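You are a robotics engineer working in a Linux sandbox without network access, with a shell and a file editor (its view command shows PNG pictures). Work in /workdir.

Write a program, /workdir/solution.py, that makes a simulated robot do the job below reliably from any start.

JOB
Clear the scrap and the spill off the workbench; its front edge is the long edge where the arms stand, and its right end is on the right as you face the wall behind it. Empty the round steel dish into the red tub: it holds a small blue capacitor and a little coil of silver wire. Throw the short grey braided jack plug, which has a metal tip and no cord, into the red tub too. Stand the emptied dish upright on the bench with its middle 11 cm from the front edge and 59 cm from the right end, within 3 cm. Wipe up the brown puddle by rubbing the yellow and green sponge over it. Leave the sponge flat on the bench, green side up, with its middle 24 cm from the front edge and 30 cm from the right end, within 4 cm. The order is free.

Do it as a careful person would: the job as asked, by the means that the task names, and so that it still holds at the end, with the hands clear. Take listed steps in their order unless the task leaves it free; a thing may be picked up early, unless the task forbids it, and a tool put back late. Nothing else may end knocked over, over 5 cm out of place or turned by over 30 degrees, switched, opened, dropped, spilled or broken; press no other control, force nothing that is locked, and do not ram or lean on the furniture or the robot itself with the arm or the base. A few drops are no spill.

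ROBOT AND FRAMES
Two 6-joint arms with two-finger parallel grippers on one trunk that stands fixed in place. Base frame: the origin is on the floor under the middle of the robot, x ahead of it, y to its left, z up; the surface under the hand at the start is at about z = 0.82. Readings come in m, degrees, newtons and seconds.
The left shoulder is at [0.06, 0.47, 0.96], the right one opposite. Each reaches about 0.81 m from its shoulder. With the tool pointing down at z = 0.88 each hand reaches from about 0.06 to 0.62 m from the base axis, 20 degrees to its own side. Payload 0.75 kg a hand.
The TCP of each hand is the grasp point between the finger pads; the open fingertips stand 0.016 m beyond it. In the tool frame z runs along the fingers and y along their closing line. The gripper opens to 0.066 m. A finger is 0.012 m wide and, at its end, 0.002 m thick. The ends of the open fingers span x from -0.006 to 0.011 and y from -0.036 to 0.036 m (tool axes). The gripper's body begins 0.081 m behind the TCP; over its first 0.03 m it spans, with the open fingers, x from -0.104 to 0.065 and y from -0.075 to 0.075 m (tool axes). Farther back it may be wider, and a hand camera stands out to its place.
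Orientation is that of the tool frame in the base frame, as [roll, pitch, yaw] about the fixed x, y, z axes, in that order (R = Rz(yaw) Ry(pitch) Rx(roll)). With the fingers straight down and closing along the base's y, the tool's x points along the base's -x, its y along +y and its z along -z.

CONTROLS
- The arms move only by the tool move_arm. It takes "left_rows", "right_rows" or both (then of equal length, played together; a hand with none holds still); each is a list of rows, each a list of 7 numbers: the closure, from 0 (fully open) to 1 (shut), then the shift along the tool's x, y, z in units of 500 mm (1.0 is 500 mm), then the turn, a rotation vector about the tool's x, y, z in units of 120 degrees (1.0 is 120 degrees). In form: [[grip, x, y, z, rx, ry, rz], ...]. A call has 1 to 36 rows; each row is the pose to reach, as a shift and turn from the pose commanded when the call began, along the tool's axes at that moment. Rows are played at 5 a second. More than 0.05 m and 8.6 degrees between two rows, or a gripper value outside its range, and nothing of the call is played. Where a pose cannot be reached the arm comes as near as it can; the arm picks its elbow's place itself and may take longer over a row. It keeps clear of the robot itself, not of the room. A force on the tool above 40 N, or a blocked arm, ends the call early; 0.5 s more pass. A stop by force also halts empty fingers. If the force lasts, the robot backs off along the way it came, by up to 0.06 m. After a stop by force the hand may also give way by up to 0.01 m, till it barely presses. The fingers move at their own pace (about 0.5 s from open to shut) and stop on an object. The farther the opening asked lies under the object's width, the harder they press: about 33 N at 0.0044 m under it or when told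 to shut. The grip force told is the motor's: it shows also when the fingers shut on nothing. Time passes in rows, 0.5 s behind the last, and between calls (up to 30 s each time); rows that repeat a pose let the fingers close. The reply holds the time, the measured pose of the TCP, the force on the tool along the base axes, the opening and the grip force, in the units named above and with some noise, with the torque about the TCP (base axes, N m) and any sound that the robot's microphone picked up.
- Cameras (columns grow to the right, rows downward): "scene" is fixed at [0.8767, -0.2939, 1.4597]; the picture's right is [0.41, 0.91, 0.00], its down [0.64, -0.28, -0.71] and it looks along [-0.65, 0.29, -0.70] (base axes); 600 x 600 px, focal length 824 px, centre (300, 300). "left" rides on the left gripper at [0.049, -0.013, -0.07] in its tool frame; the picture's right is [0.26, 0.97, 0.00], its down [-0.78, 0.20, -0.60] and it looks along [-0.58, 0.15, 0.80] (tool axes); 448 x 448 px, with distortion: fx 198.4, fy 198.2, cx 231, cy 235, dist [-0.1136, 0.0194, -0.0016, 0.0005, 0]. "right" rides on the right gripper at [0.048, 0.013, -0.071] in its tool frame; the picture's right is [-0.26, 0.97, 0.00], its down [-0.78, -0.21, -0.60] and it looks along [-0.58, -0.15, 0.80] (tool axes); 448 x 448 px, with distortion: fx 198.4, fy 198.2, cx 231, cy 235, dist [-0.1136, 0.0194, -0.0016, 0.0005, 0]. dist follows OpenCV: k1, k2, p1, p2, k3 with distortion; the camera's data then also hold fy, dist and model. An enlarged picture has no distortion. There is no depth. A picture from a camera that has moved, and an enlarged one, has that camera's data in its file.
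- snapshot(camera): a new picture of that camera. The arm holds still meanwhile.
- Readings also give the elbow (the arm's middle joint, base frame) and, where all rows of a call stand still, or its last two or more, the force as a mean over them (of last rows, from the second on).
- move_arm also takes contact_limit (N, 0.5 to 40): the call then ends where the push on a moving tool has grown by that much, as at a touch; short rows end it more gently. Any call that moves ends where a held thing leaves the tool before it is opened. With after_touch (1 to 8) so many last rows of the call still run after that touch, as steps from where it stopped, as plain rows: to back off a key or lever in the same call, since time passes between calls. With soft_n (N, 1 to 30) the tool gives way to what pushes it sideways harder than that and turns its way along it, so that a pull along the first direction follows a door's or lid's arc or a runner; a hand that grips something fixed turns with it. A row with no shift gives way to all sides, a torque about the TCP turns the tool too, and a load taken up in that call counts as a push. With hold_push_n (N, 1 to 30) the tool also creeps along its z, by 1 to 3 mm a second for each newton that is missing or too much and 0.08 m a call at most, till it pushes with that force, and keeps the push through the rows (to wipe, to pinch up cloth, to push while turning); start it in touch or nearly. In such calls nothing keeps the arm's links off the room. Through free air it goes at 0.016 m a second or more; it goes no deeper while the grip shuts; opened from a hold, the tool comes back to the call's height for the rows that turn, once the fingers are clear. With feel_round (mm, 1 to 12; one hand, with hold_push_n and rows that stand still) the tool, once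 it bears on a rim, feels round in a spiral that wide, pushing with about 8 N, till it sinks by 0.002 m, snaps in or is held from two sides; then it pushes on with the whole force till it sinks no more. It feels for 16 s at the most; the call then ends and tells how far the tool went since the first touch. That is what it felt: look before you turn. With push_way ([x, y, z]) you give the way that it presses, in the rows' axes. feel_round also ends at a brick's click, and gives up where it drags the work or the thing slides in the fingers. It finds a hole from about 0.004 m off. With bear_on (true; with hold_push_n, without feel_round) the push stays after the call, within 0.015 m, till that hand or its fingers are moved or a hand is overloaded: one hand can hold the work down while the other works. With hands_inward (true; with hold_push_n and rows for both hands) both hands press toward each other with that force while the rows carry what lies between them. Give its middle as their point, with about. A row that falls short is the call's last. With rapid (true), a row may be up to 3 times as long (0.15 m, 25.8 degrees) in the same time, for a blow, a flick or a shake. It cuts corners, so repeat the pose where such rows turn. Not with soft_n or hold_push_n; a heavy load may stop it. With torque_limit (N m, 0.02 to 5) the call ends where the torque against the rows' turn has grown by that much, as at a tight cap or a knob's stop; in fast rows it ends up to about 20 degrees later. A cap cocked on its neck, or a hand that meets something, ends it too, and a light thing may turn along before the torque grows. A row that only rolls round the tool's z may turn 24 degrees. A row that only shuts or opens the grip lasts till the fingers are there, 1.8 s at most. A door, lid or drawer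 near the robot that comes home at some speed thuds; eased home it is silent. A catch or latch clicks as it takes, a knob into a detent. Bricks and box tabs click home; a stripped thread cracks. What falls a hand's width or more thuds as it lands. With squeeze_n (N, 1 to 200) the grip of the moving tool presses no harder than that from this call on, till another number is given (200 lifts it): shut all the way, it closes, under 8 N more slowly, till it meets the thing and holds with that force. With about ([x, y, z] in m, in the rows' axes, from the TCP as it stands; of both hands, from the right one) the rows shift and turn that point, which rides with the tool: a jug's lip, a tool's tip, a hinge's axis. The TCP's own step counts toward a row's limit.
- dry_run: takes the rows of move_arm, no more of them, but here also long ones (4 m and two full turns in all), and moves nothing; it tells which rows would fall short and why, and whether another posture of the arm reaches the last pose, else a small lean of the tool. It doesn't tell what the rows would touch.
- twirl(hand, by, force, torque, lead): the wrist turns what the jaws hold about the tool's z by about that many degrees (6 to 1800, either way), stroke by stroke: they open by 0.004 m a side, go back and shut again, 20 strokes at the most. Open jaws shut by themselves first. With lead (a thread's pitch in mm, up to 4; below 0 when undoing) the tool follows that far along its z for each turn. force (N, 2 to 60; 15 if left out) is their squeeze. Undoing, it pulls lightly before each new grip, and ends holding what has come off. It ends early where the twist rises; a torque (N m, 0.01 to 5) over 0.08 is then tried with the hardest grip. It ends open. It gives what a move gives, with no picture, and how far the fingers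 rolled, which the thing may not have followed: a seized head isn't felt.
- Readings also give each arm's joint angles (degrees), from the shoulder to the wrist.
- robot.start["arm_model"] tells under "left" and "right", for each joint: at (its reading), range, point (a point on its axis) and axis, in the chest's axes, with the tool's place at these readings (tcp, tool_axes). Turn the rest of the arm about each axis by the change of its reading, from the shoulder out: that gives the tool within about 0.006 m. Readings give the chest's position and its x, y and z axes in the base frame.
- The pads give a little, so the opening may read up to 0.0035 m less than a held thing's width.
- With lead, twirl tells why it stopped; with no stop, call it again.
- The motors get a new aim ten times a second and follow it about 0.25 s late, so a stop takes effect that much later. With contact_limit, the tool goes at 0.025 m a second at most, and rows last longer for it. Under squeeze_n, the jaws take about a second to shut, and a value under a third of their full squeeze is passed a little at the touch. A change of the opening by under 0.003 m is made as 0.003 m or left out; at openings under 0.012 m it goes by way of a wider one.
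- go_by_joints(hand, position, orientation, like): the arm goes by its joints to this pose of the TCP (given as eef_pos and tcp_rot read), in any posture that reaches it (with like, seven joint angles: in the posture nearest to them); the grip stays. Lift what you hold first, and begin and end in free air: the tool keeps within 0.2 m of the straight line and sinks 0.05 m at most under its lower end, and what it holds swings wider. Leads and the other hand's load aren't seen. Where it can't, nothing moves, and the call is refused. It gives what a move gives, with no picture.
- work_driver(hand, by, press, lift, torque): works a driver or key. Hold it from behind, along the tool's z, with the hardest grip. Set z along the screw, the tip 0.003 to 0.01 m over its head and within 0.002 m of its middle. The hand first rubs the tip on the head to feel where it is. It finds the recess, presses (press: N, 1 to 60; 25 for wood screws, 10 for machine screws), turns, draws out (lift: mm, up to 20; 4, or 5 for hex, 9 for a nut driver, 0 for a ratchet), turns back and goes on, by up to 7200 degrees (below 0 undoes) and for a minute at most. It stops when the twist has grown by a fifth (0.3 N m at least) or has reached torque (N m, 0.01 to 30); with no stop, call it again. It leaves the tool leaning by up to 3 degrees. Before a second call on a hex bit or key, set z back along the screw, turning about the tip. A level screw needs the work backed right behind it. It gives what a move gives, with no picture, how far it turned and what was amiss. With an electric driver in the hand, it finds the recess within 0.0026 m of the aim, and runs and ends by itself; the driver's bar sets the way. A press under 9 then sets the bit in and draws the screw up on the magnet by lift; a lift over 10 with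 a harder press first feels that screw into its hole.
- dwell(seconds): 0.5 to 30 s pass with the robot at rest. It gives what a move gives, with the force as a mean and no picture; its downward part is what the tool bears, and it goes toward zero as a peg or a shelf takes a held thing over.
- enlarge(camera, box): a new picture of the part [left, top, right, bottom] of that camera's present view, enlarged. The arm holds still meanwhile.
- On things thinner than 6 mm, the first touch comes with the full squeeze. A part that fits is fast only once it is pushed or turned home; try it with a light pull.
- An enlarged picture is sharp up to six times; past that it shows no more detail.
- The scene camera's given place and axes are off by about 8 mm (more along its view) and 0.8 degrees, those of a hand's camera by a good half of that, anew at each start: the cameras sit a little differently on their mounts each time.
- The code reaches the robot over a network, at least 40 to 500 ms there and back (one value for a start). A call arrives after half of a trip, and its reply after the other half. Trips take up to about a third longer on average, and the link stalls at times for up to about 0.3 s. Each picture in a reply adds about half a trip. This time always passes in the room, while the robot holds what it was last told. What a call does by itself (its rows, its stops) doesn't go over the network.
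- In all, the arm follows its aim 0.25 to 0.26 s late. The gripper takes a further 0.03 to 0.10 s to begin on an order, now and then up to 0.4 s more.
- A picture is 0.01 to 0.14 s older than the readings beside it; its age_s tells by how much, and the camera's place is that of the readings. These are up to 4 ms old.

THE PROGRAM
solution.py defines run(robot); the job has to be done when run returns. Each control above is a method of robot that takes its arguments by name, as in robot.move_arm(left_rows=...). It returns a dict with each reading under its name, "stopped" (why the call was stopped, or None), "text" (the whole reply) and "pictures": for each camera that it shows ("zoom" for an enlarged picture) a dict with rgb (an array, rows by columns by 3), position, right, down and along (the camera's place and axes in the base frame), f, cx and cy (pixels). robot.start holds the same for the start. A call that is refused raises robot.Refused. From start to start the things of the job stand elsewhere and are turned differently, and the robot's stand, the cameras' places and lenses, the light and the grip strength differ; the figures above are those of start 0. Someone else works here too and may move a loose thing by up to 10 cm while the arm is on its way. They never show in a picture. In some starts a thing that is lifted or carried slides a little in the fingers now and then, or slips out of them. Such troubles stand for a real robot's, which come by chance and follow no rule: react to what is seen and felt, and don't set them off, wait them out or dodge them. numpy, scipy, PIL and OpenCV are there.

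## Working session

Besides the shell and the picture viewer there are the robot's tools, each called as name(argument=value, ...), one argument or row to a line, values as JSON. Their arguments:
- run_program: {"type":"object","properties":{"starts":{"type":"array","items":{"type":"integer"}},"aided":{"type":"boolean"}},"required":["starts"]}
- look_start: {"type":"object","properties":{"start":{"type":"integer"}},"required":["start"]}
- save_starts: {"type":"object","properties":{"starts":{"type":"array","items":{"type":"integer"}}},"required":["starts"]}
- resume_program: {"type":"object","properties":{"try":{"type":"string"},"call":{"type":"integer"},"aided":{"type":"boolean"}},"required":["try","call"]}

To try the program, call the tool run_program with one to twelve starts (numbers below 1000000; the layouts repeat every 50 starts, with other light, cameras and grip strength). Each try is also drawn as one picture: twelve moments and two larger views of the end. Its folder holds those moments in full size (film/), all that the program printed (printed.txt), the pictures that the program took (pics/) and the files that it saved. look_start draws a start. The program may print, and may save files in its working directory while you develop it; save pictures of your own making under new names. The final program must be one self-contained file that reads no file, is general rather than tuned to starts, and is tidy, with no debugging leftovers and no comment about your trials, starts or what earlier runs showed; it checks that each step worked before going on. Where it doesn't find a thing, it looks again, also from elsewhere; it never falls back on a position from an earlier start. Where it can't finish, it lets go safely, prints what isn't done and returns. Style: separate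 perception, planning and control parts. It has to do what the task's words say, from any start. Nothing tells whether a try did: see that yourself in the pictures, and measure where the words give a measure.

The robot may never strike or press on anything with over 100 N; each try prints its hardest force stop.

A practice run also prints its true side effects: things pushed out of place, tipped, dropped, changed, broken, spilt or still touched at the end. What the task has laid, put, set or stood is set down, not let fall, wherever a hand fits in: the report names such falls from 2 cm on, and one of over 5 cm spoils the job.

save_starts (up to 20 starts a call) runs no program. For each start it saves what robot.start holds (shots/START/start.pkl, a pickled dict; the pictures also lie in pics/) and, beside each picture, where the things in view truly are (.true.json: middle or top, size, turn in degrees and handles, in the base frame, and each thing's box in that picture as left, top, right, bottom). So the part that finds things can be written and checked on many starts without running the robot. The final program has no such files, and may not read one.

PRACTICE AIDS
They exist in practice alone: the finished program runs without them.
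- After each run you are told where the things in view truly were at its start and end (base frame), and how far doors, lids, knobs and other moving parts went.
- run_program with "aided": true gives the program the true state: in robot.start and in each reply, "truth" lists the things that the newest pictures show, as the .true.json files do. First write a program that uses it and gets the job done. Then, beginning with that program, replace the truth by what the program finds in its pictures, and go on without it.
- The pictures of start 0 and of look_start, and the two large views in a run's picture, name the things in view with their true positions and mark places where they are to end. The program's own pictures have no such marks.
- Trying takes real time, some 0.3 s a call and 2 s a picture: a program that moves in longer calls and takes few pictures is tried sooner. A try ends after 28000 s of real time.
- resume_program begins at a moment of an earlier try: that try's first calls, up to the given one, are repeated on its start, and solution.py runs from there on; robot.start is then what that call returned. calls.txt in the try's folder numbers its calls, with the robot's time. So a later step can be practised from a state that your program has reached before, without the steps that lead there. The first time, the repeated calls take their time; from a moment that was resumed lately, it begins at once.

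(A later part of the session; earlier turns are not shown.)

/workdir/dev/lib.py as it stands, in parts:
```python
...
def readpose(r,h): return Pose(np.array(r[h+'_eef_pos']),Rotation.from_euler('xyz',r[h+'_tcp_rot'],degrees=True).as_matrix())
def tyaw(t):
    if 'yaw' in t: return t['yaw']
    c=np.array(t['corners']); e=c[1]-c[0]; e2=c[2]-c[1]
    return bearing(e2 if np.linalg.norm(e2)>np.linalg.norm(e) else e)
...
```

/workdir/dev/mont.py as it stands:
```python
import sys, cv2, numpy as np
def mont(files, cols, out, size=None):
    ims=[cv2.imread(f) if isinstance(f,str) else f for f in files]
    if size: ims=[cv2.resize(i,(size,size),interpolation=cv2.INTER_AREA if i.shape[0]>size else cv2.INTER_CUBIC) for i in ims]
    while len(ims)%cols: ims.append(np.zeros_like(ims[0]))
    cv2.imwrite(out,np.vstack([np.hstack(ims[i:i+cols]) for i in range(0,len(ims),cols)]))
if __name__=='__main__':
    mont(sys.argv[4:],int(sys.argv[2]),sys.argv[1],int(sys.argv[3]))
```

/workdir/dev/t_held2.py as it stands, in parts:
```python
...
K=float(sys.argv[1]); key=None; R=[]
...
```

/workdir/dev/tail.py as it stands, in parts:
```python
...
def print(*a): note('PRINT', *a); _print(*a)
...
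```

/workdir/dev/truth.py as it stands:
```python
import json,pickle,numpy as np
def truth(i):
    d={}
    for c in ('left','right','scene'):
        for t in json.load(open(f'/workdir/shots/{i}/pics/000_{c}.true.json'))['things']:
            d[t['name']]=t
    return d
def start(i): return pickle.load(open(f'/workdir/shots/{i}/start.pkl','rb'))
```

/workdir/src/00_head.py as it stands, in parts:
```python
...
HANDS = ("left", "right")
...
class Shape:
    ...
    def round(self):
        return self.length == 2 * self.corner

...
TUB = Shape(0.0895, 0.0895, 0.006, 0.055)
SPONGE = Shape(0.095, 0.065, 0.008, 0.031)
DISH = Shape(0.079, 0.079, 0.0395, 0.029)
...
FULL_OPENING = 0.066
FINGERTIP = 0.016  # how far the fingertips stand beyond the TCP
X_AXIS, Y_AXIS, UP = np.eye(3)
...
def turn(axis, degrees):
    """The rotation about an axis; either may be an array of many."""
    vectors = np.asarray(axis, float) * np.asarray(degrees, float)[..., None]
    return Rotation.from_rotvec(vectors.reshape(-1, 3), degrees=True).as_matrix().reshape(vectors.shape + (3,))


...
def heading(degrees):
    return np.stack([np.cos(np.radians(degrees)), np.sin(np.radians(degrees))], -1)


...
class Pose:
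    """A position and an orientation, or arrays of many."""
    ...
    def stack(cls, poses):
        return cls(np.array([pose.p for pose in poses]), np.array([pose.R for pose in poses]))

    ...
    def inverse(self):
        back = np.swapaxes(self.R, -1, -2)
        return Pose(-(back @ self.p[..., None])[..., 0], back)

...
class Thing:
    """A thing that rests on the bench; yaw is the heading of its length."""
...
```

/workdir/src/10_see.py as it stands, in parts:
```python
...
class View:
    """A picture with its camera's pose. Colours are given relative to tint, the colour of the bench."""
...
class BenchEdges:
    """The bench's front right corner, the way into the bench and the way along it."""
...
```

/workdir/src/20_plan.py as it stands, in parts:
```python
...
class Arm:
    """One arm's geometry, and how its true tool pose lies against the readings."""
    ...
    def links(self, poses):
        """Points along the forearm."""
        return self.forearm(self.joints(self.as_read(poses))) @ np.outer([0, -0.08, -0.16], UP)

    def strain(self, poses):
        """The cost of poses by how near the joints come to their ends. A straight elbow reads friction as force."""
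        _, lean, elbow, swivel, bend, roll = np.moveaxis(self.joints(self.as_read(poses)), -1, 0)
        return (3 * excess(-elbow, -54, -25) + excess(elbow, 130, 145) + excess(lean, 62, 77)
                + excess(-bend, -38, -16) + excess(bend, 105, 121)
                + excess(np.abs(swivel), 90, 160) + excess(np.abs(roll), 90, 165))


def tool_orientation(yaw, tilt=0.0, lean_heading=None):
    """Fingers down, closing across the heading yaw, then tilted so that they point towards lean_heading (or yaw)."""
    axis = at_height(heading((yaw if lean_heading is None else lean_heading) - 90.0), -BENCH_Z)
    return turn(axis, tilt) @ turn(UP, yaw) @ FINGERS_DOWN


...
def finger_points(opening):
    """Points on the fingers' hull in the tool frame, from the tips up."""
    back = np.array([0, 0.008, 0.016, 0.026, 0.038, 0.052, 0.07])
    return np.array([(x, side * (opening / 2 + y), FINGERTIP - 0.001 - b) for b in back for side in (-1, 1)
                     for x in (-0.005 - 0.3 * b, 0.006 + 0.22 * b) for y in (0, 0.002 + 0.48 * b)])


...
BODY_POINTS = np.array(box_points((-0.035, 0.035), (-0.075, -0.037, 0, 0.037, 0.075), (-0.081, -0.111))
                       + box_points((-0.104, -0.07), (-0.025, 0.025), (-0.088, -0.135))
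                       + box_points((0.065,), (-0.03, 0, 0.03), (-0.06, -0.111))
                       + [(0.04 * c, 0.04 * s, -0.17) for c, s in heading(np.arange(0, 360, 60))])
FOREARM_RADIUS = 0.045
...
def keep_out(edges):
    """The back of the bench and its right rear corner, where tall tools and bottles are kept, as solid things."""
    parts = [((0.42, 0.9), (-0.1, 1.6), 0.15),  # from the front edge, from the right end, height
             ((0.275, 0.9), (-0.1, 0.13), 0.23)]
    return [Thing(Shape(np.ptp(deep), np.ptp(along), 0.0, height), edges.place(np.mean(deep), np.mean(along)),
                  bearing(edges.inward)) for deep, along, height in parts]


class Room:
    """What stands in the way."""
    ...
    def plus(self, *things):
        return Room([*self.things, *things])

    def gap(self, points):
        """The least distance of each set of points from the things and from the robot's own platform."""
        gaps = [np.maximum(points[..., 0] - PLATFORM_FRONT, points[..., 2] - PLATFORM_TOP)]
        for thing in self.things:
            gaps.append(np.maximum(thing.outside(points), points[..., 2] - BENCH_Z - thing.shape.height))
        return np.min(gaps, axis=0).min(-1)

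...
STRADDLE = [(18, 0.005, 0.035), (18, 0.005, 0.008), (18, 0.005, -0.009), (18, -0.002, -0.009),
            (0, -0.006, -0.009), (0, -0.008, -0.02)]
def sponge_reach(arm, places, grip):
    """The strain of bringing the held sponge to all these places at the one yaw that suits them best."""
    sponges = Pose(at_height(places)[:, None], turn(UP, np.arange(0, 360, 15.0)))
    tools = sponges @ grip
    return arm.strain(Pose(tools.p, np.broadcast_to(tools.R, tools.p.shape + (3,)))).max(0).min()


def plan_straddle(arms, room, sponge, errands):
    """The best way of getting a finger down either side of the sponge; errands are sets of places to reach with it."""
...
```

```bash
cd /workdir; cat src/40_job.py
```

```text
# ---------------------------------------------------------------- the job: getting about and finding things

SURVEY_PLACES = {"right": [(0.33, -0.16, 1.06), (0.36, -0.33, 1.10), (0.31, -0.44, 1.11)],
                 "left": [(0.35, 0.065, 1.035), (0.38, 0.30, 1.04)]}
SEARCH_PLACES = [np.array(place) for place in product((0.30, 0.46), (-0.2, 0.02, 0.24))]
SEARCH_RADIUS = 0.14
FINDERS = {"tub": find_tubs, "dish": find_dishes, "sponge": find_sponges,
           "plug": find_plugs, "capacitor": find_capacitors, "coil": find_coils}
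SCRAP = ("plug", "capacitor", "coil")
SCRAP_DEPTH = 0.35  # what lies farther from the front edge is not taken for scrap
WORK_DEPTH = 0.39  # the same for the tub, the dish and the sponge


class Workcell:
    """The robot at the bench: what it knows of the things, how it finds them and how it gets about."""

    def __init__(self, robot):
        readings = dict(robot.start)
        self.hands = {name: Hand(robot, readings, name) for name in HANDS}
        self.arms = {name: hand.arm for name, hand in self.hands.items()}
        self.cameras = Cameras(robot)
        self.parked = {name: plan_park(arm, self.cameras.scene_pose.p) for name, arm in self.arms.items()}
        self.survey_shots = []
        self.edges = None
        self.things = {}  # those that rest on the bench, as last seen
        self.lifted = set()  # the names of those that a hand has taken at some time
        self.clutter = []  # the small things that lie about as they did before the work began

    def room(self, *without):
        return Room(keep_out(self.edges)).plus(*(thing for name, thing in self.things.items() if name not in without))

    def travel(self, hand, goal):
        load = hand.load.points if hand.load else None
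        _, path = route(hand.arm, self.room(), hand.pose, goal, hand.aimed_opening, load)
        hand.follow(path, 0.012 if hand.load else 0.02)

    def park(self, but=None):
        """Takes the empty hands out of the way and out of the scene camera's view of the bench."""
        for hand in self.hands.values():
            if hand is not but and not hand.load and distance(hand.pose.p, self.parked[hand.name].p) > 0.05:
                if hand.pose.p[2] < CRUISE_Z:
                    hand.follow([hand.pose.raised(CRUISE_Z - hand.pose.p[2])], 0.008)
                hand.aimed_opening = FULL_OPENING
                self.travel(hand, self.parked[hand.name])

    def survey(self):
        """Calibrates the cameras against each other and finds the bench's edges. Each call adds new views."""
        cameras, shots = self.cameras, self.survey_shots
        aside = len(shots) * np.array([0.003, -0.003, 0.001])
        self.hands["right"].follow([self.hands["right"].pose.raised(max(SAFE_Z - self.hands["right"].pose.p[2], 0))])
        for name, places in SURVEY_PLACES.items():
            hand = self.hands[name]
            for place in places:
                hand.follow([Pose(place + aside, FINGERS_DOWN)], 0.025)
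                shots.append((hand, *cameras.glance(hand)))
            hand.follow([self.parked[name]], 0.025)
            views = [view for owner, view, _ in shots if owner is hand]
            mounts = [calibrate_mount(view, hand.given_mount, hand.opening) for view in views]
            mounts = [mount for mount in mounts if mount is not None] or [hand.given_mount]
            hand.arm.camera = min(mounts, key=lambda mount: sum(distance(mount.p, other.p) for other in mounts))
        scene = cameras.scene()
        cameras.map = BenchMap(scene)
        ties = [(view.at(read @ hand.arm.camera), read.p, cameras.locate(hand, view, read, [(70, 0)]))
                for hand, view, read in shots]
        cameras.scene_pose = adjust_scene_camera(scene, [tie for tie in ties if tie[2] is not None])
        scene = scene.at(cameras.scene_pose)
        cameras.map = BenchMap(scene)
        located = [(hand, cameras.locate(hand, view, read, [(50, 0)])) for hand, view, read in shots]
        located = [(hand, view) for hand, view in located if view is not None]
        if len({hand.name for hand, _ in located}) < len(HANDS):
            raise Failed("a hand's pictures don't match the scene camera's")
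        for _, view in located:
            cameras.map.add(view)
        self.edges = find_edges([scene, *(view for _, view in located)])
        if self.edges is None:
            raise Failed("the bench's edges don't show")
        self.clutter = find_capacitors(scene) + [found[0] for found in strays(scene, Grid(*WORK_AREA), 0.003)]

    def remove(self, name):
        """Notes that a thing leaves the bench, and returns it."""
        thing = self.things.pop(name)
        self.lifted.add(name)
        self.clutter = [other for other in self.clutter if distance(other.xy, thing.xy) > 0.012]
        return thing

    def bare(self, view):
        """The same view without what the large things cover."""
        return view.hidden_by(*(thing.hull for name, thing in self.things.items() if name not in SCRAP))

    def lies_free(self, name, thing):
        """Whether scrap lies by itself on the front of the bench. Of what lay there at first, only the plug counts."""
        from_front, from_right = self.edges.measure(thing.xy)
        is_new = all(distance(thing.xy, old.xy) > 0.012 for old in self.clutter)
        return (0 < from_front < SCRAP_DEPTH and from_right > 0 and self.room(name).gap(thing.pose.p[None]) > 0.003
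                and (is_new or (name == "plug" and name not in self.lifted)))

    def find_scrap(self, view, name, near):
        """The likely pieces of scrap in a view. What is seen from afar counts only if it holds up when enlarged."""
        found = FINDERS[name](self.bare(view), near, SEARCH_RADIUS)
        for thing in sorted(found, key=lambda thing: near is not None and distance(thing.xy, near) > 0.015):
            if self.lies_free(name, thing) and distance(view.pose.p, thing.pose.p) < 0.3:
                yield thing
            elif self.lies_free(name, thing):
                yield from FINDERS[name](self.bare(self.cameras.zoom(thing.pose.p, 0.06)), thing.xy, 0.015)

    def spot(self, view, name, anywhere=False):
        """Notes a thing's place if the view shows it about where it was last, or anywhere; says whether it does."""
        known = self.things.get(name)
        near = known.xy if known and not anywhere else None
        for thing in self.find_scrap(view, name, near) if name in SCRAP else FINDERS[name](view, near, SEARCH_RADIUS):
            if self.edges.measure(thing.xy)[0] < WORK_DEPTH:
                self.things[name] = thing.turned_like(known or thing)
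                return True
        return False

    def look_down_on(self, xy, height):
        """The view of a hand's camera from straight over a place."""
        cost, name, pose = plan_view(self.arms, self.room(), xy, height)
        if cost >= FEASIBLE:
            raise Failed("no hand gets there to look")
        hand = self.hands[name]
        self.park(but=hand)
        hand.aimed_opening = FULL_OPENING
        self.travel(hand, pose)
        self.cameras.look(hand)
        hand.follow([pose], 0.008)
        return self.cameras.look(hand)

    def views(self, near=None):
        """Ever more thorough looks at the bench, beginning round a place if one is given."""
        places = SEARCH_PLACES
        if near is not None:
            places = [near, *(place for place in places if distance(place, near) < 0.22)]
        with suppress(Failed):
            self.park()
        yield self.cameras.scene()
        for place in places:
            yield self.cameras.zoom(at_height(place), 0.16)
        for place in places:
            with suppress(Failed):
                yield self.look_down_on(place, 0.26)

    def search(self, name):
        """Looks for a thing from wherever it takes, and says whether it is found."""
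        if name in self.things and any(self.spot(view, name) for view in self.views(self.things[name].xy)):
            return True
        return any(self.spot(view, name, anywhere=True) for view in self.views())

    def seek(self, name):
        if not self.search(name):
            raise Failed(f"the {name} is nowhere to be seen")
        return self.things[name]

    def unmoved(self, hand, name):
        """Looks at a thing from the hand, or else from the scene camera; says whether it is still where it was."""
        cameras, before, load = self.cameras, self.things[name], hand.load
        for look in (lambda: cameras.look(hand), cameras.scene, lambda: cameras.zoom(at_height(before.xy), 0.16)):
            view = look()
            if self.spot(view.hidden_by(hand.pose @ load.points) if load else view, name):
                after = self.things[name]
                return distance(before.xy, after.xy) < 0.01 and abs(after.yaw - before.yaw) < 15
        raise Failed(f"the {name} is out of sight")


# ---------------------------------------------------------------- the job: the steps

class Job:
    """Looks at what is left to do and does the first such thing, until nothing is left."""
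    TRIES = 6
    TRIES_IN_A_ROW = 3  # then the other steps get their turn, which may clear the way

    def __init__(self, robot):
        self.cell = Workcell(robot)
        self.cameras = self.cell.cameras
        self.in_tub = set()
        self.pours = 0
        self.puddle = None  # the places that it covered at first
        self.stains = None  # the places that are to be wiped
        self.rubbed = False
        self.needed = {self.cell.survey: "the whole job, since the bench could not be surveyed"}  # with what is amiss

    def goal(self, name):
        return self.cell.edges.place(*GOALS[name])

    # ------------------------------------------------------------ taking and leaving things

    def take(self, name, grasp, opening):
        """Goes on to a thing, closes the fingers to this opening and lifts it."""
        cell, hand = self.cell, self.cell.hands[grasp.hand]
        if grasp.cost >= FEASIBLE:
            raise Failed(f"there is no way to take the {name}")
        cell.park(but=hand)
        hand.aimed_opening = grasp.opening
        cell.travel(hand, cell.things[name].pose @ grasp.stages[0])
        for stage in grasp.stages[1:3]:
            if not cell.unmoved(hand, name):
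                raise Failed(f"the {name} has been moved")
            hand.go(cell.things[name].pose @ stage)
        thing = cell.things[name]
        if grasp.stages[3:]:
            hand.go(*(thing.pose @ stage for stage in grasp.stages[3:]), step=0.002, swing=2)
        self.cameras.look(hand)
        hand.set_opening(opening)
        if not hand.holds:
            raise Failed(f"the fingers missed the {name}")
        hand.load = Load(name, cell.remove(name), grasp.grip, USUAL_SAG if name == "dish" else np.zeros(6))
        hand.go(hand.pose.raised(0.024), tolerance=0.005)
        return hand

    def measure_grip(self, hand):
        """Learns the hand's true pose and how the dish lies in it."""
        view, load = self.cameras.look(hand), hand.load
        if load.name == "dish":
            load.sag = find_sag(view, self.cameras.tool_in_latest(), load.first_grip, load.sag)

    def lower(self, hand, thing, opening):
        """Sets the load down so that it rests as thing does, and opens the fingers."""
        self.cell.travel(hand, (thing.pose @ hand.load.grip).raised(0.018))
        self.measure_grip(hand)
        with suppress(Stopped):
            hand.go((thing.pose @ hand.load.grip).raised(-0.001), step=0.003)
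        if (hand.pose @ hand.load.points)[:, 2].min() > BENCH_Z + 0.012:
            raise Failed(f"the {hand.load.name} doesn't come down to the bench")
        self.cell.things[hand.load.name], hand.load = thing, None
        hand.set_opening(opening)

    def put_down(self, hand, xy, leeway):
        """Leaves the load on a clear place within leeway of xy and takes the hand off it."""
        load, room = hand.load, self.cell.room()
        self.measure_grip(hand)
        thing = Thing(load.origin.shape, clear_place(room, load.origin.shape, xy, leeway))
        if load.name == "sponge":
            cost, thing, shift = plan_sponge_rest(hand.arm, room, thing.xy, load.grip)
            opening = FULL_OPENING
        else:
            cost, thing = plan_stand(hand.arm, room, thing, load.grip)
            shift, opening = np.zeros(3), hand.opening + 0.018
        if cost >= FEASIBLE:
            raise Failed(f"there is no way to put the {load.name} down there")
        self.lower(hand, thing, opening)
        hand.follow([hand.pose.shifted(shift), hand.pose.shifted(shift).raised(0.05)], 0.004)

    def put_away(self, hand):
        """Leaves the dish or the sponge at its goal, and scrap where both hands reach it."""
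        if hand.load.name in GOALS:
            self.put_down(hand, self.goal(hand.load.name), 0.012)
        else:
            self.put_down(hand, np.array([self.cell.edges.place(0.09, 0)[0], 0.0]), 0.06)

    def put_back(self, hand):
        self.put_down(hand, hand.load.origin.xy, 0.05)

    def let_go(self, hand):
        """Lowers the load where it is until it bears on something, and opens the fingers."""
        with suppress(Stopped):
            hand.follow([hand.pose.raised(BENCH_Z - (hand.pose @ hand.load.points)[:, 2].min())], 0.003)
        hand.set_opening(FULL_OPENING)

    def bring_to_tub(self, hand, plan):
        """Plans the tool's poses for the tub as it then stands, carries the load to the first, and returns them."""
        cell = self.cell
        for _ in range(3):
            cost, poses = plan(hand.arm, cell.room("tub"), cell.things["tub"], hand.load)
            if cost >= FEASIBLE:
                raise Failed(f"there is no way to bring the {hand.load.name} to the tub")
            cell.travel(hand, poses[0])
            if cell.unmoved(hand, "tub"):
                self.measure_grip(hand)
                cost, adjusted = plan(hand.arm, cell.room("tub"), cell.things["tub"], hand.load)
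                poses = adjusted if cost < FEASIBLE else poses
                cell.travel(hand, poses[0])
                return poses
        raise Failed("the tub keeps moving")

    def inspect_tub(self, *expected):
        """Notes which of the expected things lie in the tub; looks from a second place if one doesn't show."""
        cell = self.cell
        for height, aside in ((0.2, 0.0), (0.24, 0.025)):
            if not self.in_tub >= set(expected):
                cell.spot(cell.look_down_on(cell.things["tub"].xy + (0, aside), height), "tub")
                tub = cell.things["tub"]
                self.in_tub |= tub_contents(self.cameras.zoom(at_height(tub.xy), 0.07), tub) & set(expected)

    def recover(self):
        """After a failed step: puts down what is still held, notes where a lost thing went, and opens the fingers."""
        for hand in self.cell.hands.values():
            for way in (self.put_away, self.put_back, self.let_go):
                with suppress(*TROUBLES):
                    if hand.load and hand.holds:
                        hand.follow([hand.pose.raised(0.015)], 0.005)
                        way(hand)
            if hand.load:
                below = (hand.pose @ hand.load.points).mean(0)[:2]
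                self.cell.things[hand.load.name], hand.load = replace(hand.load.origin, xy=below), None
            if hand.aimed_opening < FULL_OPENING:
                hand.set_opening(min(hand.opening + 0.02, FULL_OPENING))

    # ------------------------------------------------------------ the steps

    def throw(self, name):
        cell = self.cell
        tub, thing = cell.seek("tub"), cell.seek(name)
        hand = self.take(name, plan_pinch(cell.arms, cell.room(name, "tub"), thing, tub), 0.0)
        over, inside = self.bring_to_tub(hand, lambda arm, room, tub, load: plan_drop(arm, room, tub, load.points))
        hand.follow([inside], 0.006)
        hand.load = None
        hand.set_opening(max(DROP_OPENING, hand.opening + 0.01))
        hand.follow([over], 0.006)
        self.inspect_tub(name)

    def throw_plug(self):
        if "plug" in self.cell.lifted:
            self.inspect_tub("plug")
        if "plug" not in self.in_tub:
            self.throw("plug")

    def gather(self, name):
        """Deals with a thing from the dish that isn't in the tub: it lies on the bench, or else still in the dish."""
        self.inspect_tub(name)
        if name in self.in_tub:
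            return
        if self.cell.search(name):
            self.throw(name)
        elif self.pours < 2:
            self.empty_dish()
        else:
            raise Failed(f"the {name} is nowhere to be seen")

    def gather_capacitor(self):
        self.gather("capacitor")

    def gather_coil(self):
        self.gather("coil")

    def plan_dish(self, pour):
        cell = self.cell
        dish = cell.seek("dish")
        inside = find_capacitors(self.cameras.zoom(at_height(dish.xy, 0.015), 0.06), dish.xy, DISH.corner, 0.004)
        room, tub = (cell.room("dish", "tub"), cell.things["tub"]) if pour else (cell.room("dish"), None)
        return plan_dish_grasp(cell.arms, room, dish, next(iter(inside), None), self.goal("dish"), tub)

    def empty_dish(self):
        """Pours the dish out over the tub. If that is awkward from where it stands, it goes to its goal first."""
        self.cell.seek("tub")
        grasp = self.plan_dish(pour=True)
        if grasp.cost > EASY and distance(self.cell.things["dish"].xy, self.goal("dish")) > 0.03:
            self.stand_dish()
            grasp = self.plan_dish(pour=True)
        hand = self.take("dish", grasp, 0.0)
        self.measure_grip(hand)
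        poses = self.bring_to_tub(hand, lambda arm, room, tub, load: plan_pour(arm, room, tub, load.grip))
        for part in (poses[:7], poses[7:10], poses[10:]):
            hand.follow(part, 0.008, 3)
            self.cameras.look(hand)
        self.pours += 1
        for part in (poses[8:], poses[:8]):
            hand.follow([pose.raised(0.012) for pose in reversed(part)], 0.012, 5)
            self.cameras.look(hand)
        self.put_away(hand)
        self.inspect_tub("capacitor", "coil")

    def stand_dish(self):
        self.put_away(self.take("dish", self.plan_dish(pour=False), 0.0))

    def take_sponge(self, *errands):
        cell = self.cell
        sponge = cell.seek("sponge")
        return self.take("sponge", plan_straddle(cell.arms, cell.room("sponge"), sponge, errands), SPONGE_GRIP)

    def wipe(self):
        cell = self.cell
        if self.stains is None:
            raise Failed("the puddle is nowhere to be seen")
        round_stains = self.stains[np.argmax(self.stains @ heading(np.arange(0, 360, 90)).T, axis=0)]
        hand = self.take_sponge(0.2 * self.stains.mean(0) + 0.8 * round_stains, self.goal("sponge")[None])
        cost, strokes = plan_wipe(hand.arm, cell.room(), self.stains, hand.load.grip)
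        if cost >= FEASIBLE:
            raise Failed("there is no way to rub the sponge over the puddle")
        cell.travel(hand, strokes[0].raised(0.015))
        self.cameras.look(hand)
        hand.follow([pose.raised(-0.004) for pose in strokes + strokes[::-1]], 0.015)
        self.rubbed = True
        hand.follow([strokes[0].raised(0.018)], 0.006)
        self.put_away(hand)

    def lay_sponge(self):
        self.put_away(self.take_sponge(self.goal("sponge")[None]))

    # ------------------------------------------------------------ the checks

    def check_puddle(self):
        """Says whether the puddle is gone, and notes what is to be wiped: the rests if they are small, or else all."""
        cell = self.cell
        if self.puddle is None:
            patches = (patch for view in cell.views() for patch in find_puddles(cell.bare(view)))
            self.puddle = next((p for p in patches if cell.room().gap(at_height(p.mean(0))[None]) > 0), None)
        if self.puddle is None:
            return False
        middle = self.puddle.mean(0)

        def look_closely():
            return find_stains(cell.bare(self.cameras.zoom(at_height(middle), 0.11)), middle)

        stains, in_sight = look_closely()
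        if in_sight < 0.92:
            with suppress(Failed):
                cell.look_down_on(middle, 0.22)
                stains = np.r_[stains, look_closely()[0]]
                cell.park()
        self.stains = stains if self.rubbed and len(stains) < 1500 else np.r_[self.puddle, stains]
        return len(self.stains) < 70

    def review(self):
        """Looks at the bench and notes the steps that are still needed."""
        cell = self.cell
        with suppress(Failed):
            cell.park()
        scene = self.cameras.scene()
        seen = {name for name in ("tub", "dish", "sponge") if cell.spot(scene, name)}
        wiped = self.check_puddle()

        def placed(name, tolerance):
            with suppress(Failed):
                thing = cell.things[name] if name in seen else cell.seek(name)
                return distance(thing.xy, self.goal(name)) < tolerance

        checks = [("plug" in self.in_tub, self.throw_plug, "the jack plug is not seen in the tub"),
                  (self.pours > 0 or self.in_tub >= {"capacitor", "coil"}, self.empty_dish, "the dish is not emptied"),
                  ("capacitor" in self.in_tub, self.gather_capacitor, "the capacitor is not seen in the tub"),
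                  ("coil" in self.in_tub, self.gather_coil, "the coil is not seen in the tub"),
                  (placed("dish", 0.018), self.stand_dish, "the dish doesn't stand at its place"),
                  (wiped, self.wipe, "the puddle is not wiped up"),
                  (placed("sponge", 0.024), self.lay_sponge, "the sponge doesn't lie green side up at its place")]
        self.needed = {step: amiss for done, step, amiss in checks if not done}

    def attempt(self, step):
        try:
            step()
            return True
        except TROUBLES as trouble:
            print(f"{step.__name__}: {trouble}")
            self.recover()
            return False

    def run(self):
        tries = Counter()
        surveyed = any(self.attempt(self.cell.survey) for _ in range(3))
        while surveyed and any(self.attempt(self.review) for _ in range(3)):
            step = min(self.needed, key=lambda step: tries[step] // self.TRIES_IN_A_ROW, default=None)
            if step is None or tries[step] >= self.TRIES:
                break
            tries[step] += 1
            self.attempt(step)
        print(f"Not done: {'; '.join(self.needed.values())}." if self.needed else "Done.")


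def run(robot):
    Job(robot).run()
```

```bash
cd /workdir; cat dev/lib.py; cat dev/t_plan.py; ls dev; ls shots | tr '\n' ' '
```

```text
import glob,sys,pickle,time,json
sys.path.insert(0,'/workdir/dev')
from mont import mont
from truth import truth,start
for _f in sorted(glob.glob('/workdir/src/*.py')): exec(compile(open(_f).read(),_f,'exec'))
def readpose(r,h): return Pose(np.array(r[h+'_eef_pos']),Rotation.from_euler('xyz',r[h+'_tcp_rot'],degrees=True).as_matrix())
def tyaw(t):
    if 'yaw' in t: return t['yaw']
    c=np.array(t['corners']); e=c[1]-c[0]; e2=c[2]-c[1]
    return bearing(e2 if np.linalg.norm(e2)>np.linalg.norm(e) else e)
def mkview(d):
    v=View.__new__(View); v.__dict__.update({k:x for k,x in d.items() if k not in 'pR'}); v.pose=Pose(d['p'],d['R']); return v
from lib import *
np.set_printoptions(precision=0,suppress=True)
s=start(0); arms={h:Arm(s['arm_model'][h],np.array(s['chest position']),readpose(s,h).inverse()@View(s['pictures'][h]).pose) for h in HANDS}
tl=lambda R: np.degrees(np.arccos(np.clip(-R[2,2],-1,1)))
move=sys.argv[1]; rng=np.random.default_rng(int(sys.argv[2]))
for i in map(int,sys.argv[3:]) if sys.argv[3:] else range(30):
    T=truth(i); mk=lambda n,sh: Thing(sh,np.array(T[n]['centre'][:2]),tyaw(T[n]))
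    W=dict(tub=mk('red battery recycling tub',TUB),dish=mk('steel dish',DISH),sp=mk('sponge',SPONGE),plug=mk('braided jack plug',PLUG)); cap=mk('blue capacitor',CAPACITOR)
    off=W['dish'].xy-[0.48,-0.13]; t0=time.time(); goal=off+[0.35,0.05]; sg=off+[0.48,-0.24]
    E=BenchEdges(off+[0.24,-0.54],np.array([1.,0]),np.array([0,1.])); K=Room(keep_out(E)); d=np.zeros(2)
    while move in W:
        d=heading(rng.uniform(0,360))*rng.uniform(0.06,0.1); t=replace(W[move],xy=W[move].xy+d); P=t.hull
        if Room([v for k,v in W.items() if k!=move]).gap(P)>0.005 and min(x.min() for x in E.measure(P[:,:2]))>0.01 and (move!='tub' or t.outside(goal)>0.04):
            W[move]=t; cap=replace(cap,xy=cap.xy+d*(move=='dish')); break
    tub,dish,sp,plug=W.values()
    pg=plan_pinch(arms,K.plus(sp,dish),plug,tub); pd=plan_drop(arms[pg.hand],K.plus(sp,dish),tub,pg.stages[-1].inverse()@PLUG.hull)
    pl=clear_place(K.plus(sp,tub),DISH,goal,0.012)
    g=plan_dish_grasp(arms,K.plus(sp),dish,cap,pl,tub)
    g2=''
    if g.cost>=FEASIBLE: g2='relay %.1f %.1f'%(plan_dish_grasp(arms,K.plus(sp,tub),dish,cap,pl).cost,plan_dish_grasp(arms,K.plus(sp),Thing(DISH,pl),None,pl,tub).cost)
    c=off+[0.36,-0.087]; G=Grid.around(c,0.05,0.002).points().reshape(-1,3)[:,:2]; spill=G[np.linalg.norm(G-c,axis=1)<0.049]
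    room=K.plus(tub,Thing(DISH,pl))
    gs=plan_straddle(arms,room,sp,[c+0.04*heading(np.arange(0,360,90)),sg[None]]); grip=gs.grip
    w=plan_wipe(arms[gs.hand],room,spill,grip); r=plan_sponge_rest(arms[gs.hand],room,sg,grip)
    v=plan_view(arms,room.plus(sp),tub.xy,0.2)
    print(i,off*100,d*100,'plug %s %.1f t%d drop %.1f'%(pg.hand[0],pg.cost,tl(pg.stages[-1].R),pd[0]),'| dish %s %.1f t%d'%(g.hand[0],g.cost,tl(g.stages[-1].R)),g2,(pl-goal)*1e3,'| sp %s %.1f t%d wipe %.1f rest %.1f'%(gs.hand[0],gs.cost,tl(grip.R),w[0],r[0]),'| view %s %.1f'%(v[1][0],v[0]),'%.0fs'%(time.time()-t0),flush=True)
a.txt
an1.py
an2.py
base0.py
build.sh
cam.py
cams.py
coil.pkl
coil_data.py
dishdata.py
e1.py
e2.py
e3.py
e4.py
edge_start0.pkl
edge_start1.pkl
edge_start2.pkl
edge_start3.pkl
edge_start4.pkl
edge_start5.pkl
edge_start6.pkl
edge_start7.pkl
edge_start8.pkl
edge_start9.pkl
edgedata.py
exp1.py
exp2.py
exp3.py
exp4.py
exp_half.py
exp_spill.py
final_v1.py
fing.py
force.npy
held.pkl
held_data.py
held_fit.py
held_fit2.py
helddata.py
hist.py
judge.py
lag2.py
lag3.py
lag4.py
lagdata.py
lib.py
m1.png
m2.png
map1.png
map4.png
mont.py
moved.py
other.py
p0.txt
p1.txt
play_013_start14.pkl
play_013_start2.pkl
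play_013_start5.pkl
play_013_start6.pkl
play_013_start8.pkl
play_013_start9.pkl
plugdata.py
pud.pkl
pud.py
pud2.py
pud3.py
pud4.py
pud5.py
rec.py
reg.py
replay.py
shots.py
src_v1
sub.py
summ.py
survey
survey_data.py
t0.py
t1.py
t2.py
t3.py
t4.py
t_152.py
t_coil0.py
t_coil1.py
t_dish.py
t_dish2.py
t_dish3.py
t_dish4.py
t_dish5.py
t_dishgrip.py
t_edge.py
t_edge2.py
t_edge_prep.py
t_edge_show.py
t_elbow.py
t_force.py
t_fz.py
t_held.py
t_held2.py
t_hue.py
t_loc.py
t_park.py
t_plan.py
t_plug.py
t_plug2.py
t_plug3.py
t_plug4.py
t_pud.py
t_ranges.py
t_rough.py
t_scene.py
t_screen.py
t_tub.py
t_var.py
tail.py
truth.py
tub.pkl
tub_data.py
0 1 10 100 101 102 103 104 105 106 107 108 109 11 110 111 112 113 114 115 116 117 118 119 12 120 121 122 123 124 125 126 127 128 129 13 14 15 150 151 152 153 154 155 156 157 158 159 16 160 161 162 163 164 165 166 167 168 169 17 170 171 172 173 174 175 176 177 178 179 18 19 2 20 200 201 202 203 204 205 206 207 208 209 21 210 211 212 213 214 215 216 217 218 219 22 220 221 222 223 224 225 226 227 228 229 23 24 25 250 251 252 253 254 255 256 257 258 259 26 260 261 262 263 264 265 266 267 268 269 27 270 271 272 273 274 275 276 277 278 279 28 29 3 300 301 302 303 304 305 306 307 308 309 310 311 312 313 314 315 316 317 318 319 320 321 322 323 324 325 326 327 328 329 350 351 352 353 354 355 356 357 358 359 360 361 362 363 364 365 366 367 368 369 370 371 372 373 374 375 376 377 378 379 4 5 6 7 8 9 
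```

```bash
cd /workdir; cat src/30_control.py; ls runs/034_start42/pics | grep png | tr '\n' ' '
```

```text
# ---------------------------------------------------------------- control

class Stopped(Failed):
    """A move ended early."""

    def __init__(self, reason):
        super().__init__(reason)
        row = re.search(r"row (\d+)", reason)
        self.rows_played = int(row[1]) - 1 if row else 0
        self.slip = "held thing" in reason


@dataclass(eq=False)
class Load:
    """A held thing: where it was taken, the grip it was taken with, and how it has given way since."""
    name: str
    origin: Thing
    first_grip: Pose
    sag: np.ndarray

    @property
    def grip(self):
        return sagged(self.first_grip, self.sag)

    @property
    def points(self):
        return self.grip.inverse() @ self.origin.shape.hull


class Hand:
    """Moves one tool along true poses, taking up the sag and the play that weight and friction give its joints."""
    PLAY = np.array([0.22, 1.15, 0.45, 0.2, 0.25, 0.15])
    SAG = np.array([0, 4.5, 0, 0, 0, 0])  # for each metre that the wrist stands out
    ROWS_A_CALL = 22

    def __init__(self, robot, readings, name):
        self.robot, self.readings, self.name = robot, readings, name
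        self.given_mount = self.read.inverse() @ View(readings["pictures"][name]).pose
        self.arm = Arm(readings["arm_model"][name], np.array(readings["chest position"]), self.given_mount)
        self.aim = self._holding_aim(self.arm.joints(self.read))  # the joint angles last commanded
        self.aimed_opening = FULL_OPENING
        self.load = None

    @property
    def read(self):
        orientation = Rotation.from_euler("xyz", self.readings[self.name + "_tcp_rot"], degrees=True).as_matrix()
        return Pose(np.array(self.readings[self.name + "_eef_pos"]), orientation)

    @property
    def pose(self):
        return self.arm.true(self.read)

    @property
    def opening(self):
        return self.readings[self.name + "_width"]

    @property
    def holds(self):
        return self.opening > 0.0012 and self.readings[self.name + "_gripper_force"] > 2.5

    @property
    def bears(self):
        """Whether the tool or its load rests on something: the upward force is more than the joints' friction."""
        return self.readings[self.name + "_force"][2] > 12.5

    def _holding_aim(self, joints):
        """The command that just bears the arm's weight at these joint angles."""
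        return joints - self.SAG * distance(self.arm.forearm(joints).p[:2], self.arm.shoulder[:2])

    def _send(self, steps):
        closure = float(np.clip(1 - self.aimed_opening / FULL_OPENING, 0, 1))
        rows = [np.r_[closure, step.p / 0.5, turn_between(np.eye(3), step.R) / 120].tolist() for step in steps]
        try:
            reply = self.robot.move_arm(**{self.name + "_rows": rows})
        except self.robot.Refused as refusal:
            raise Failed(f"the {self.name} arm refused a move: {refusal}") from refusal
        self.readings.update(reply)
        if reply["stopped"]:
            self.aim = self.arm.joints(self.read)
            raise Stopped(reply["stopped"])

    def _play(self, poses):
        """One call. Each joint's command leads it by its play, in the direction in which it is to go."""
        joints = self.arm.joints(self.read)
        lead = np.clip(wrapped(self.aim - self._holding_aim(joints)), -self.PLAY, self.PLAY)
        commanded, steps = self.arm.tool(self._holding_aim(joints) + lead).inverse(), []
        for goal in self.arm.joints(self.arm.as_read(Pose.stack(poses))):
            joints, lead = goal, np.clip(lead + 6 * wrapped(goal - joints), -self.PLAY, self.PLAY)
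            steps.append(commanded @ self.arm.tool(self._holding_aim(joints) + lead))
        self._send(steps)
        reached = self._holding_aim(self.arm.joints(self.read))
        driven = np.abs(lead) >= self.PLAY
        self.aim = reached + np.where(driven, lead, wrapped(self._holding_aim(joints) + lead - reached))

    def follow(self, path, step=0.02, swing=5.0):
        """Goes through the poses of a path, by at most this step and this swing in a row. Fails if the load is lost."""
        poses, slips = [self.pose], 0
        for goal in path:
            start = poses[-1]
            angle = np.linalg.norm(turn_between(start.R, goal.R))
            count = int(max(distance(start.p, goal.p) / step, angle / swing)) + 1
            poses += [start.toward(goal, (k + 1) / count) for k in range(count)]
        del poses[0]
        while poses:
            played = self.ROWS_A_CALL
            try:
                self._play(poses[:played])
            except Stopped as stop:
                played, slips = max(stop.rows_played - 1, 0), slips + 1
                if not stop.slip or slips > 12:
                    raise
                self.set_opening(self.aimed_opening)
            if self.load and not self.holds:
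                raise Failed(f"the {self.load.name} is not in the fingers")
            del poses[:played]

    def go(self, *path, step=0.004, swing=5.0, tolerance=0.002):
        """Goes slowly along a path and corrects what is left of the way, unless the tool has met something."""
        self.follow(path, step, swing)
        for _ in range(2):
            if distance(self.pose.p, path[-1].p) > tolerance and not self.bears:
                self.follow(path[-1:], 0.005)

    def set_opening(self, opening):
        """Moves the fingers and waits for them. A soft thing that gives way can end the call, so it is repeated."""
        self.aimed_opening = opening
        for _ in range(4):
            with suppress(Stopped):
                return self._send([Pose(np.zeros(3), np.eye(3))] * 5)


class Cameras:
    """Takes pictures and ties them to one map of the bench."""

    def __init__(self, robot):
        self.robot = robot
        self.map = None
        self.tints = {}
        self.scene_pose = View(robot.start["pictures"]["scene"]).pose
        self.latest = None  # the last whole view, and the hand that took it

    def _take(self, camera):
        view = View(self.robot.snapshot(camera=camera)["pictures"][camera], self.tints.get(camera))
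        self.tints[camera] = view.tint
        return view

    def scene(self):
        self.latest = self._take("scene").at(self.scene_pose), None
        return self.latest[0]

    def glance(self, hand):
        """The view from a hand at its pose as read, and the tool's pose as read."""
        view = self._take(hand.name)
        return view, view.pose @ hand.given_mount.inverse()

    def locate(self, hand, view, read, searches):
        """Finds the true pose of a hand's view and learns from it how the arm's readings err. None if it can't.

        Each search is a reach in cells of the map, and a guess of how much higher the hand is than it seems.
        """
        mount = hand.arm.camera
        view.fingers = finger_mask(view, mount, hand.opening)
        for reach, higher in searches:
            located = self.map.locate(view.at(hand.arm.true(read).raised(higher) @ mount), reach)
            if located is not None:
                true = located.pose @ mount.inverse()
                hand.arm.offset, hand.arm.twist = true.p - read.p, true.R @ read.R.T
                return located
        return None

    def look(self, hand):
        """The view from a hand at its true pose, or failing that at the pose last learnt."""
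        view, read = self.glance(hand)
        located = self.locate(hand, view, read, [(22, 0), (60, 0), (40, -0.015), (40, 0.015)])
        self.latest = located or view.at(hand.arm.true(read) @ hand.arm.camera), hand
        return self.latest[0]

    def tool_in_latest(self):
        """The true pose of the tool that took the latest view."""
        view, hand = self.latest
        return view.pose @ hand.arm.camera.inverse()

    def zoom(self, point, radius):
        """An enlarged picture of what lies round a point in the latest view."""
        view, hand = self.latest
        camera, size = hand.name if hand else "scene", view.rgb.shape[0]
        side = int(np.clip(2 * radius * view.focal[0] / distance(point, view.pose.p), size / 6, size))
        left, top = np.clip(np.round(view.project(point) - side / 2), 0, size - side).astype(int).tolist()
        picture = self.robot.enlarge(camera=camera, box=[left, top, left + side, top + side])["pictures"]["zoom"]
        close = View(picture, view.tint).at(view.pose)
        if hand:
            close.fingers = finger_mask(close, hand.arm.camera, hand.opening)
        return close
000_left.png 000_right.png 000_scene.png 003_right.png 005_right.png 008_right.png 011_left.png 014_left.png 016_scene.png 017_scene.png 018_scene.png 019_zoom.png 020_scene.png 021_scene.png 022_zoom.png 026_left.png 028_left.png 032_left.png 039_left.png 040_left.png 050_left.png 053_left.png 054_zoom.png 058_scene.png 059_zoom.png 060_scene.png 061_scene.png 062_zoom.png 066_right.png 068_right.png 071_right.png 074_right.png 078_right.png 079_right.png 084_right.png 087_right.png 089_right.png 092_right.png 095_right.png 096_right.png 100_right.png 113_left.png 115_left.png 116_zoom.png 120_scene.png 121_zoom.png 122_scene.png 123_scene.png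 124_zoom.png 125_scene.png 126_scene.png 127_zoom.png 128_scene.png 129_scene.png 130_zoom.png 131_scene.png 132_scene.png 133_zoom.png 134_scene.png 135_scene.png 136_zoom.png 137_scene.png 138_scene.png 139_zoom.png 140_scene.png 141_scene.png 142_zoom.png 143_scene.png 144_scene.png 145_zoom.png 146_scene.png 147_scene.png 148_zoom.png 149_scene.png 150_scene.png 151_zoom.png 152_scene.png 153_scene.png 154_zoom.png 155_scene.png 156_scene.png 157_zoom.png 
```

```bash
cd /workdir; cat > dev/t_42.py <<'E'
from lib import *
np.set_printoptions(precision=3,suppress=True)
s=start(0); arms={h:Arm(s['arm_model'][h],np.array(s['chest position']),readpose(s,h).inverse()@View(s['pictures'][h]).pose) for h in HANDS}
off=np.array([-.05,0]); E=BenchEdges(off+[0.24,-0.54],np.array([1.,0]),np.array([0,1.])); K=Room(keep_out(E))
room=K.plus(Thing(TUB,np.array([.435,.033]),164),Thing(DISH,np.array([.3,.05])))
c=off+[0.36,-0.087]; sg=off+[0.48,-0.24]
errands=[c+0.04*heading(np.arange(0,360,90)),sg[None]]
arm=arms['right']
for syaw in (80,90,100):
  sponge=Thing(SPONGE,np.array([.248,-.217]),syaw)
  print(syaw,plan_straddle(arms,room,sponge,errands).cost)
  for yaw,tilt,side in product((0,180),(0,12,-12,24),(-1,1)):
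        level = tool_orientation(yaw, tilt)
        tip = np.array([0, side * np.sign(level[1, 1]) * FULL_OPENING / 2, FINGERTIP - 0.001])
        ahead = level[0, 2] * 0.012
        stages = []
        for roll, beside, over in STRADDLE:
            orientation = turn(X_AXIS, -side * roll) @ level
            place = np.array([ahead, side * (FULL_OPENING / 2 + beside), SPONGE.height + over])
            stages.append(Pose(place - orientation @ tip, orientation))
        P=sponge.pose @ Pose.stack(stages)
        grip = Pose(stages[-1].p * (1, 0, 1), level)
        if syaw==90: print(yaw,tilt,side,'strain %.1f'%arm.strain(P).max(),'body',room.gap(P@BODY_POINTS).min().round(3),'fing',room.gap(P@finger_points(FULL_OPENING)),'link',(room.gap(arm.links(P)).min()-FOREARM_RADIUS).round(3),'reach %.1f'%sum(sponge_reach(arm, places, grip) for places in errands))
# how the sponge lies across the layouts known
for i in range(30):
    T=truth(i); d=np.array(T['steel dish']['centre'][:2])-[.48,-.13]; sp=T['sponge']
    print(i,np.round(sp['centre'][:2],3),'rel',(np.array(sp['centre'][:2])-d).round(3),round(float(tyaw(sp))%180),end=' ; ')
E
cd dev; python3 t_42.py; cat truth.py
```

```text
80 102.40438243202021
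90 101.89542899408285
0 0 -1 strain 0.0 body 0.02 fing [ 0.029  0.026  0.024  0.019 -0.006 -0.01 ] link 0.101 reach 0.0
0 0 1 strain 0.0 body 0.014 fing [ 0.006 -0.011 -0.017 -0.015  0.004  0.001] link 0.101 reach 0.0
0 12 -1 strain 0.0 body 0.018 fing [ 0.028  0.025  0.022  0.016 -0.008 -0.01 ] link 0.096 reach 0.0
0 12 1 strain 0.3 body 0.004 fing [ 0.003 -0.01  -0.02  -0.014  0.004 -0.003] link 0.096 reach 0.0
0 -12 -1 strain 0.0 body 0.018 fing [ 0.028  0.024  0.022  0.015 -0.008 -0.01 ] link 0.096 reach 0.0
0 -12 1 strain 0.0 body 0.011 fing [ 0.003 -0.01  -0.02  -0.015  0.004 -0.003] link 0.096 reach 0.0
0 24 -1 strain 0.2 body 0.004 fing [ 0.027  0.023  0.02   0.013 -0.008 -0.014] link 0.082 reach 0.0
0 24 1 strain 101.4 body -0.001 fing [ 0.    -0.011 -0.018 -0.016 -0.003 -0.003] link 0.082 reach 0.0
180 0 -1 strain 0.5 body 0.02 fing [ 0.029  0.026  0.024  0.019 -0.006 -0.01 ] link 0.101 reach 0.0
180 0 1 strain 101.1 body 0.014 fing [ 0.006 -0.011 -0.017 -0.015  0.004  0.001] link 0.101 reach 0.0
180 12 -1 strain 0.7 body 0.018 fing [ 0.028  0.025  0.022  0.016 -0.008 -0.01 ] link 0.096 reach 0.0
180 12 1 strain 101.1 body 0.004 fing [ 0.003 -0.01  -0.02  -0.014  0.004 -0.003] link 0.096 reach 0.0
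180 -12 -1 strain 0.3 body 0.018 fing [ 0.028  0.024  0.022  0.015 -0.008 -0.01 ] link 0.096 reach 0.0
180 -12 1 strain 101.3 body 0.011 fing [ 0.003 -0.01  -0.02  -0.015  0.004 -0.003] link 0.096 reach 0.0
180 24 -1 strain 0.8 body 0.004 fing [ 0.027  0.023  0.02   0.013 -0.008 -0.014] link 0.082 reach 0.0
180 24 1 strain 101.2 body -0.001 fing [ 0.    -0.011 -0.018 -0.016 -0.003 -0.003] link 0.082 reach 0.0
100 101.91985656913299
0 [ 0.46  -0.232] rel [ 0.46  -0.232] 157 ; 1 [ 0.316 -0.168] rel [ 0.316 -0.218] 135 ; 2 [ 0.299 -0.122] rel [ 0.299 -0.222] 20 ; 3 [ 0.299 -0.21 ] rel [ 0.299 -0.21 ] 27 ; 4 [ 0.443 -0.181] rel [ 0.393 -0.231] 21 ; 5 [ 0.278 -0.11 ] rel [ 0.328 -0.21 ] 32 ; 6 [ 0.365 -0.094] rel [ 0.315 -0.194] 3 ; 7 [ 0.283 -0.163] rel [ 0.283 -0.213] 114 ; 8 [ 0.4   -0.183] rel [ 0.4   -0.233] 8 ; 9 [ 0.373 -0.227] rel [ 0.323 -0.227] 151 ; 10 [ 0.407 -0.174] rel [ 0.357 -0.224] 70 ; 11 [ 0.326 -0.217] rel [ 0.326 -0.217] 61 ; 12 [ 0.423 -0.184] rel [ 0.373 -0.234] 177 ; 13 [ 0.302 -0.122] rel [ 0.302 -0.222] 141 ; 14 [ 0.383 -0.22 ] rel [ 0.333 -0.22 ] 162 ; 15 [ 0.273 -0.173] rel [ 0.323 -0.223] 29 ; 16 [ 0.347 -0.173] rel [ 0.347 -0.223] 173 ; 17 [ 0.322 -0.167] rel [ 0.322 -0.217] 29 ; 18 [ 0.363 -0.168] rel [ 0.363 -0.218] 84 ; 19 [ 0.306 -0.122] rel [ 0.306 -0.222] 10 ; 20 [ 0.315 -0.24 ] rel [ 0.315 -0.24 ] 174 ; 21 [ 0.338 -0.169] rel [ 0.338 -0.219] 25 ; 22 [ 0.353 -0.241] rel [ 0.403 -0.241] 1 ; 23 [ 0.328 -0.188] rel [ 0.278 -0.188] 79 ; 24 [ 0.499 -0.133] rel [ 0.449 -0.233] 24 ; 25 [ 0.347 -0.164] rel [ 0.347 -0.214] 179 ; 26 [ 0.3   -0.171] rel [ 0.3   -0.221] 105 ; 27 [ 0.3  -0.12] rel [ 0.3  -0.22] 107 ; 28 [ 0.334 -0.176] rel [ 0.384 -0.226] 82 ; 29 [ 0.281 -0.158] rel [ 0.281 -0.208] 12 ; import json,pickle,numpy as np
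def truth(i):
    d={}
    for c in ('left','right','scene'):
        for t in json.load(open(f'/workdir/shots/{i}/pics/000_{c}.true.json'))['things']:
            d[t['name']]=t
    return d
def start(i): return pickle.load(open(f'/workdir/shots/{i}/start.pkl','rb'))
```

```bash
cd /workdir; P=runs/034_start42/pics; python3 dev/mont.py /tmp/m3.png 3 600 $P/122_scene.png $P/003_right.png $P/005_right.png shots/0/pics/000_scene.png runs/033_start33/pics/161_scene.png runs/033_start31/pics/188_scene.png
```

```text
(no output)
```

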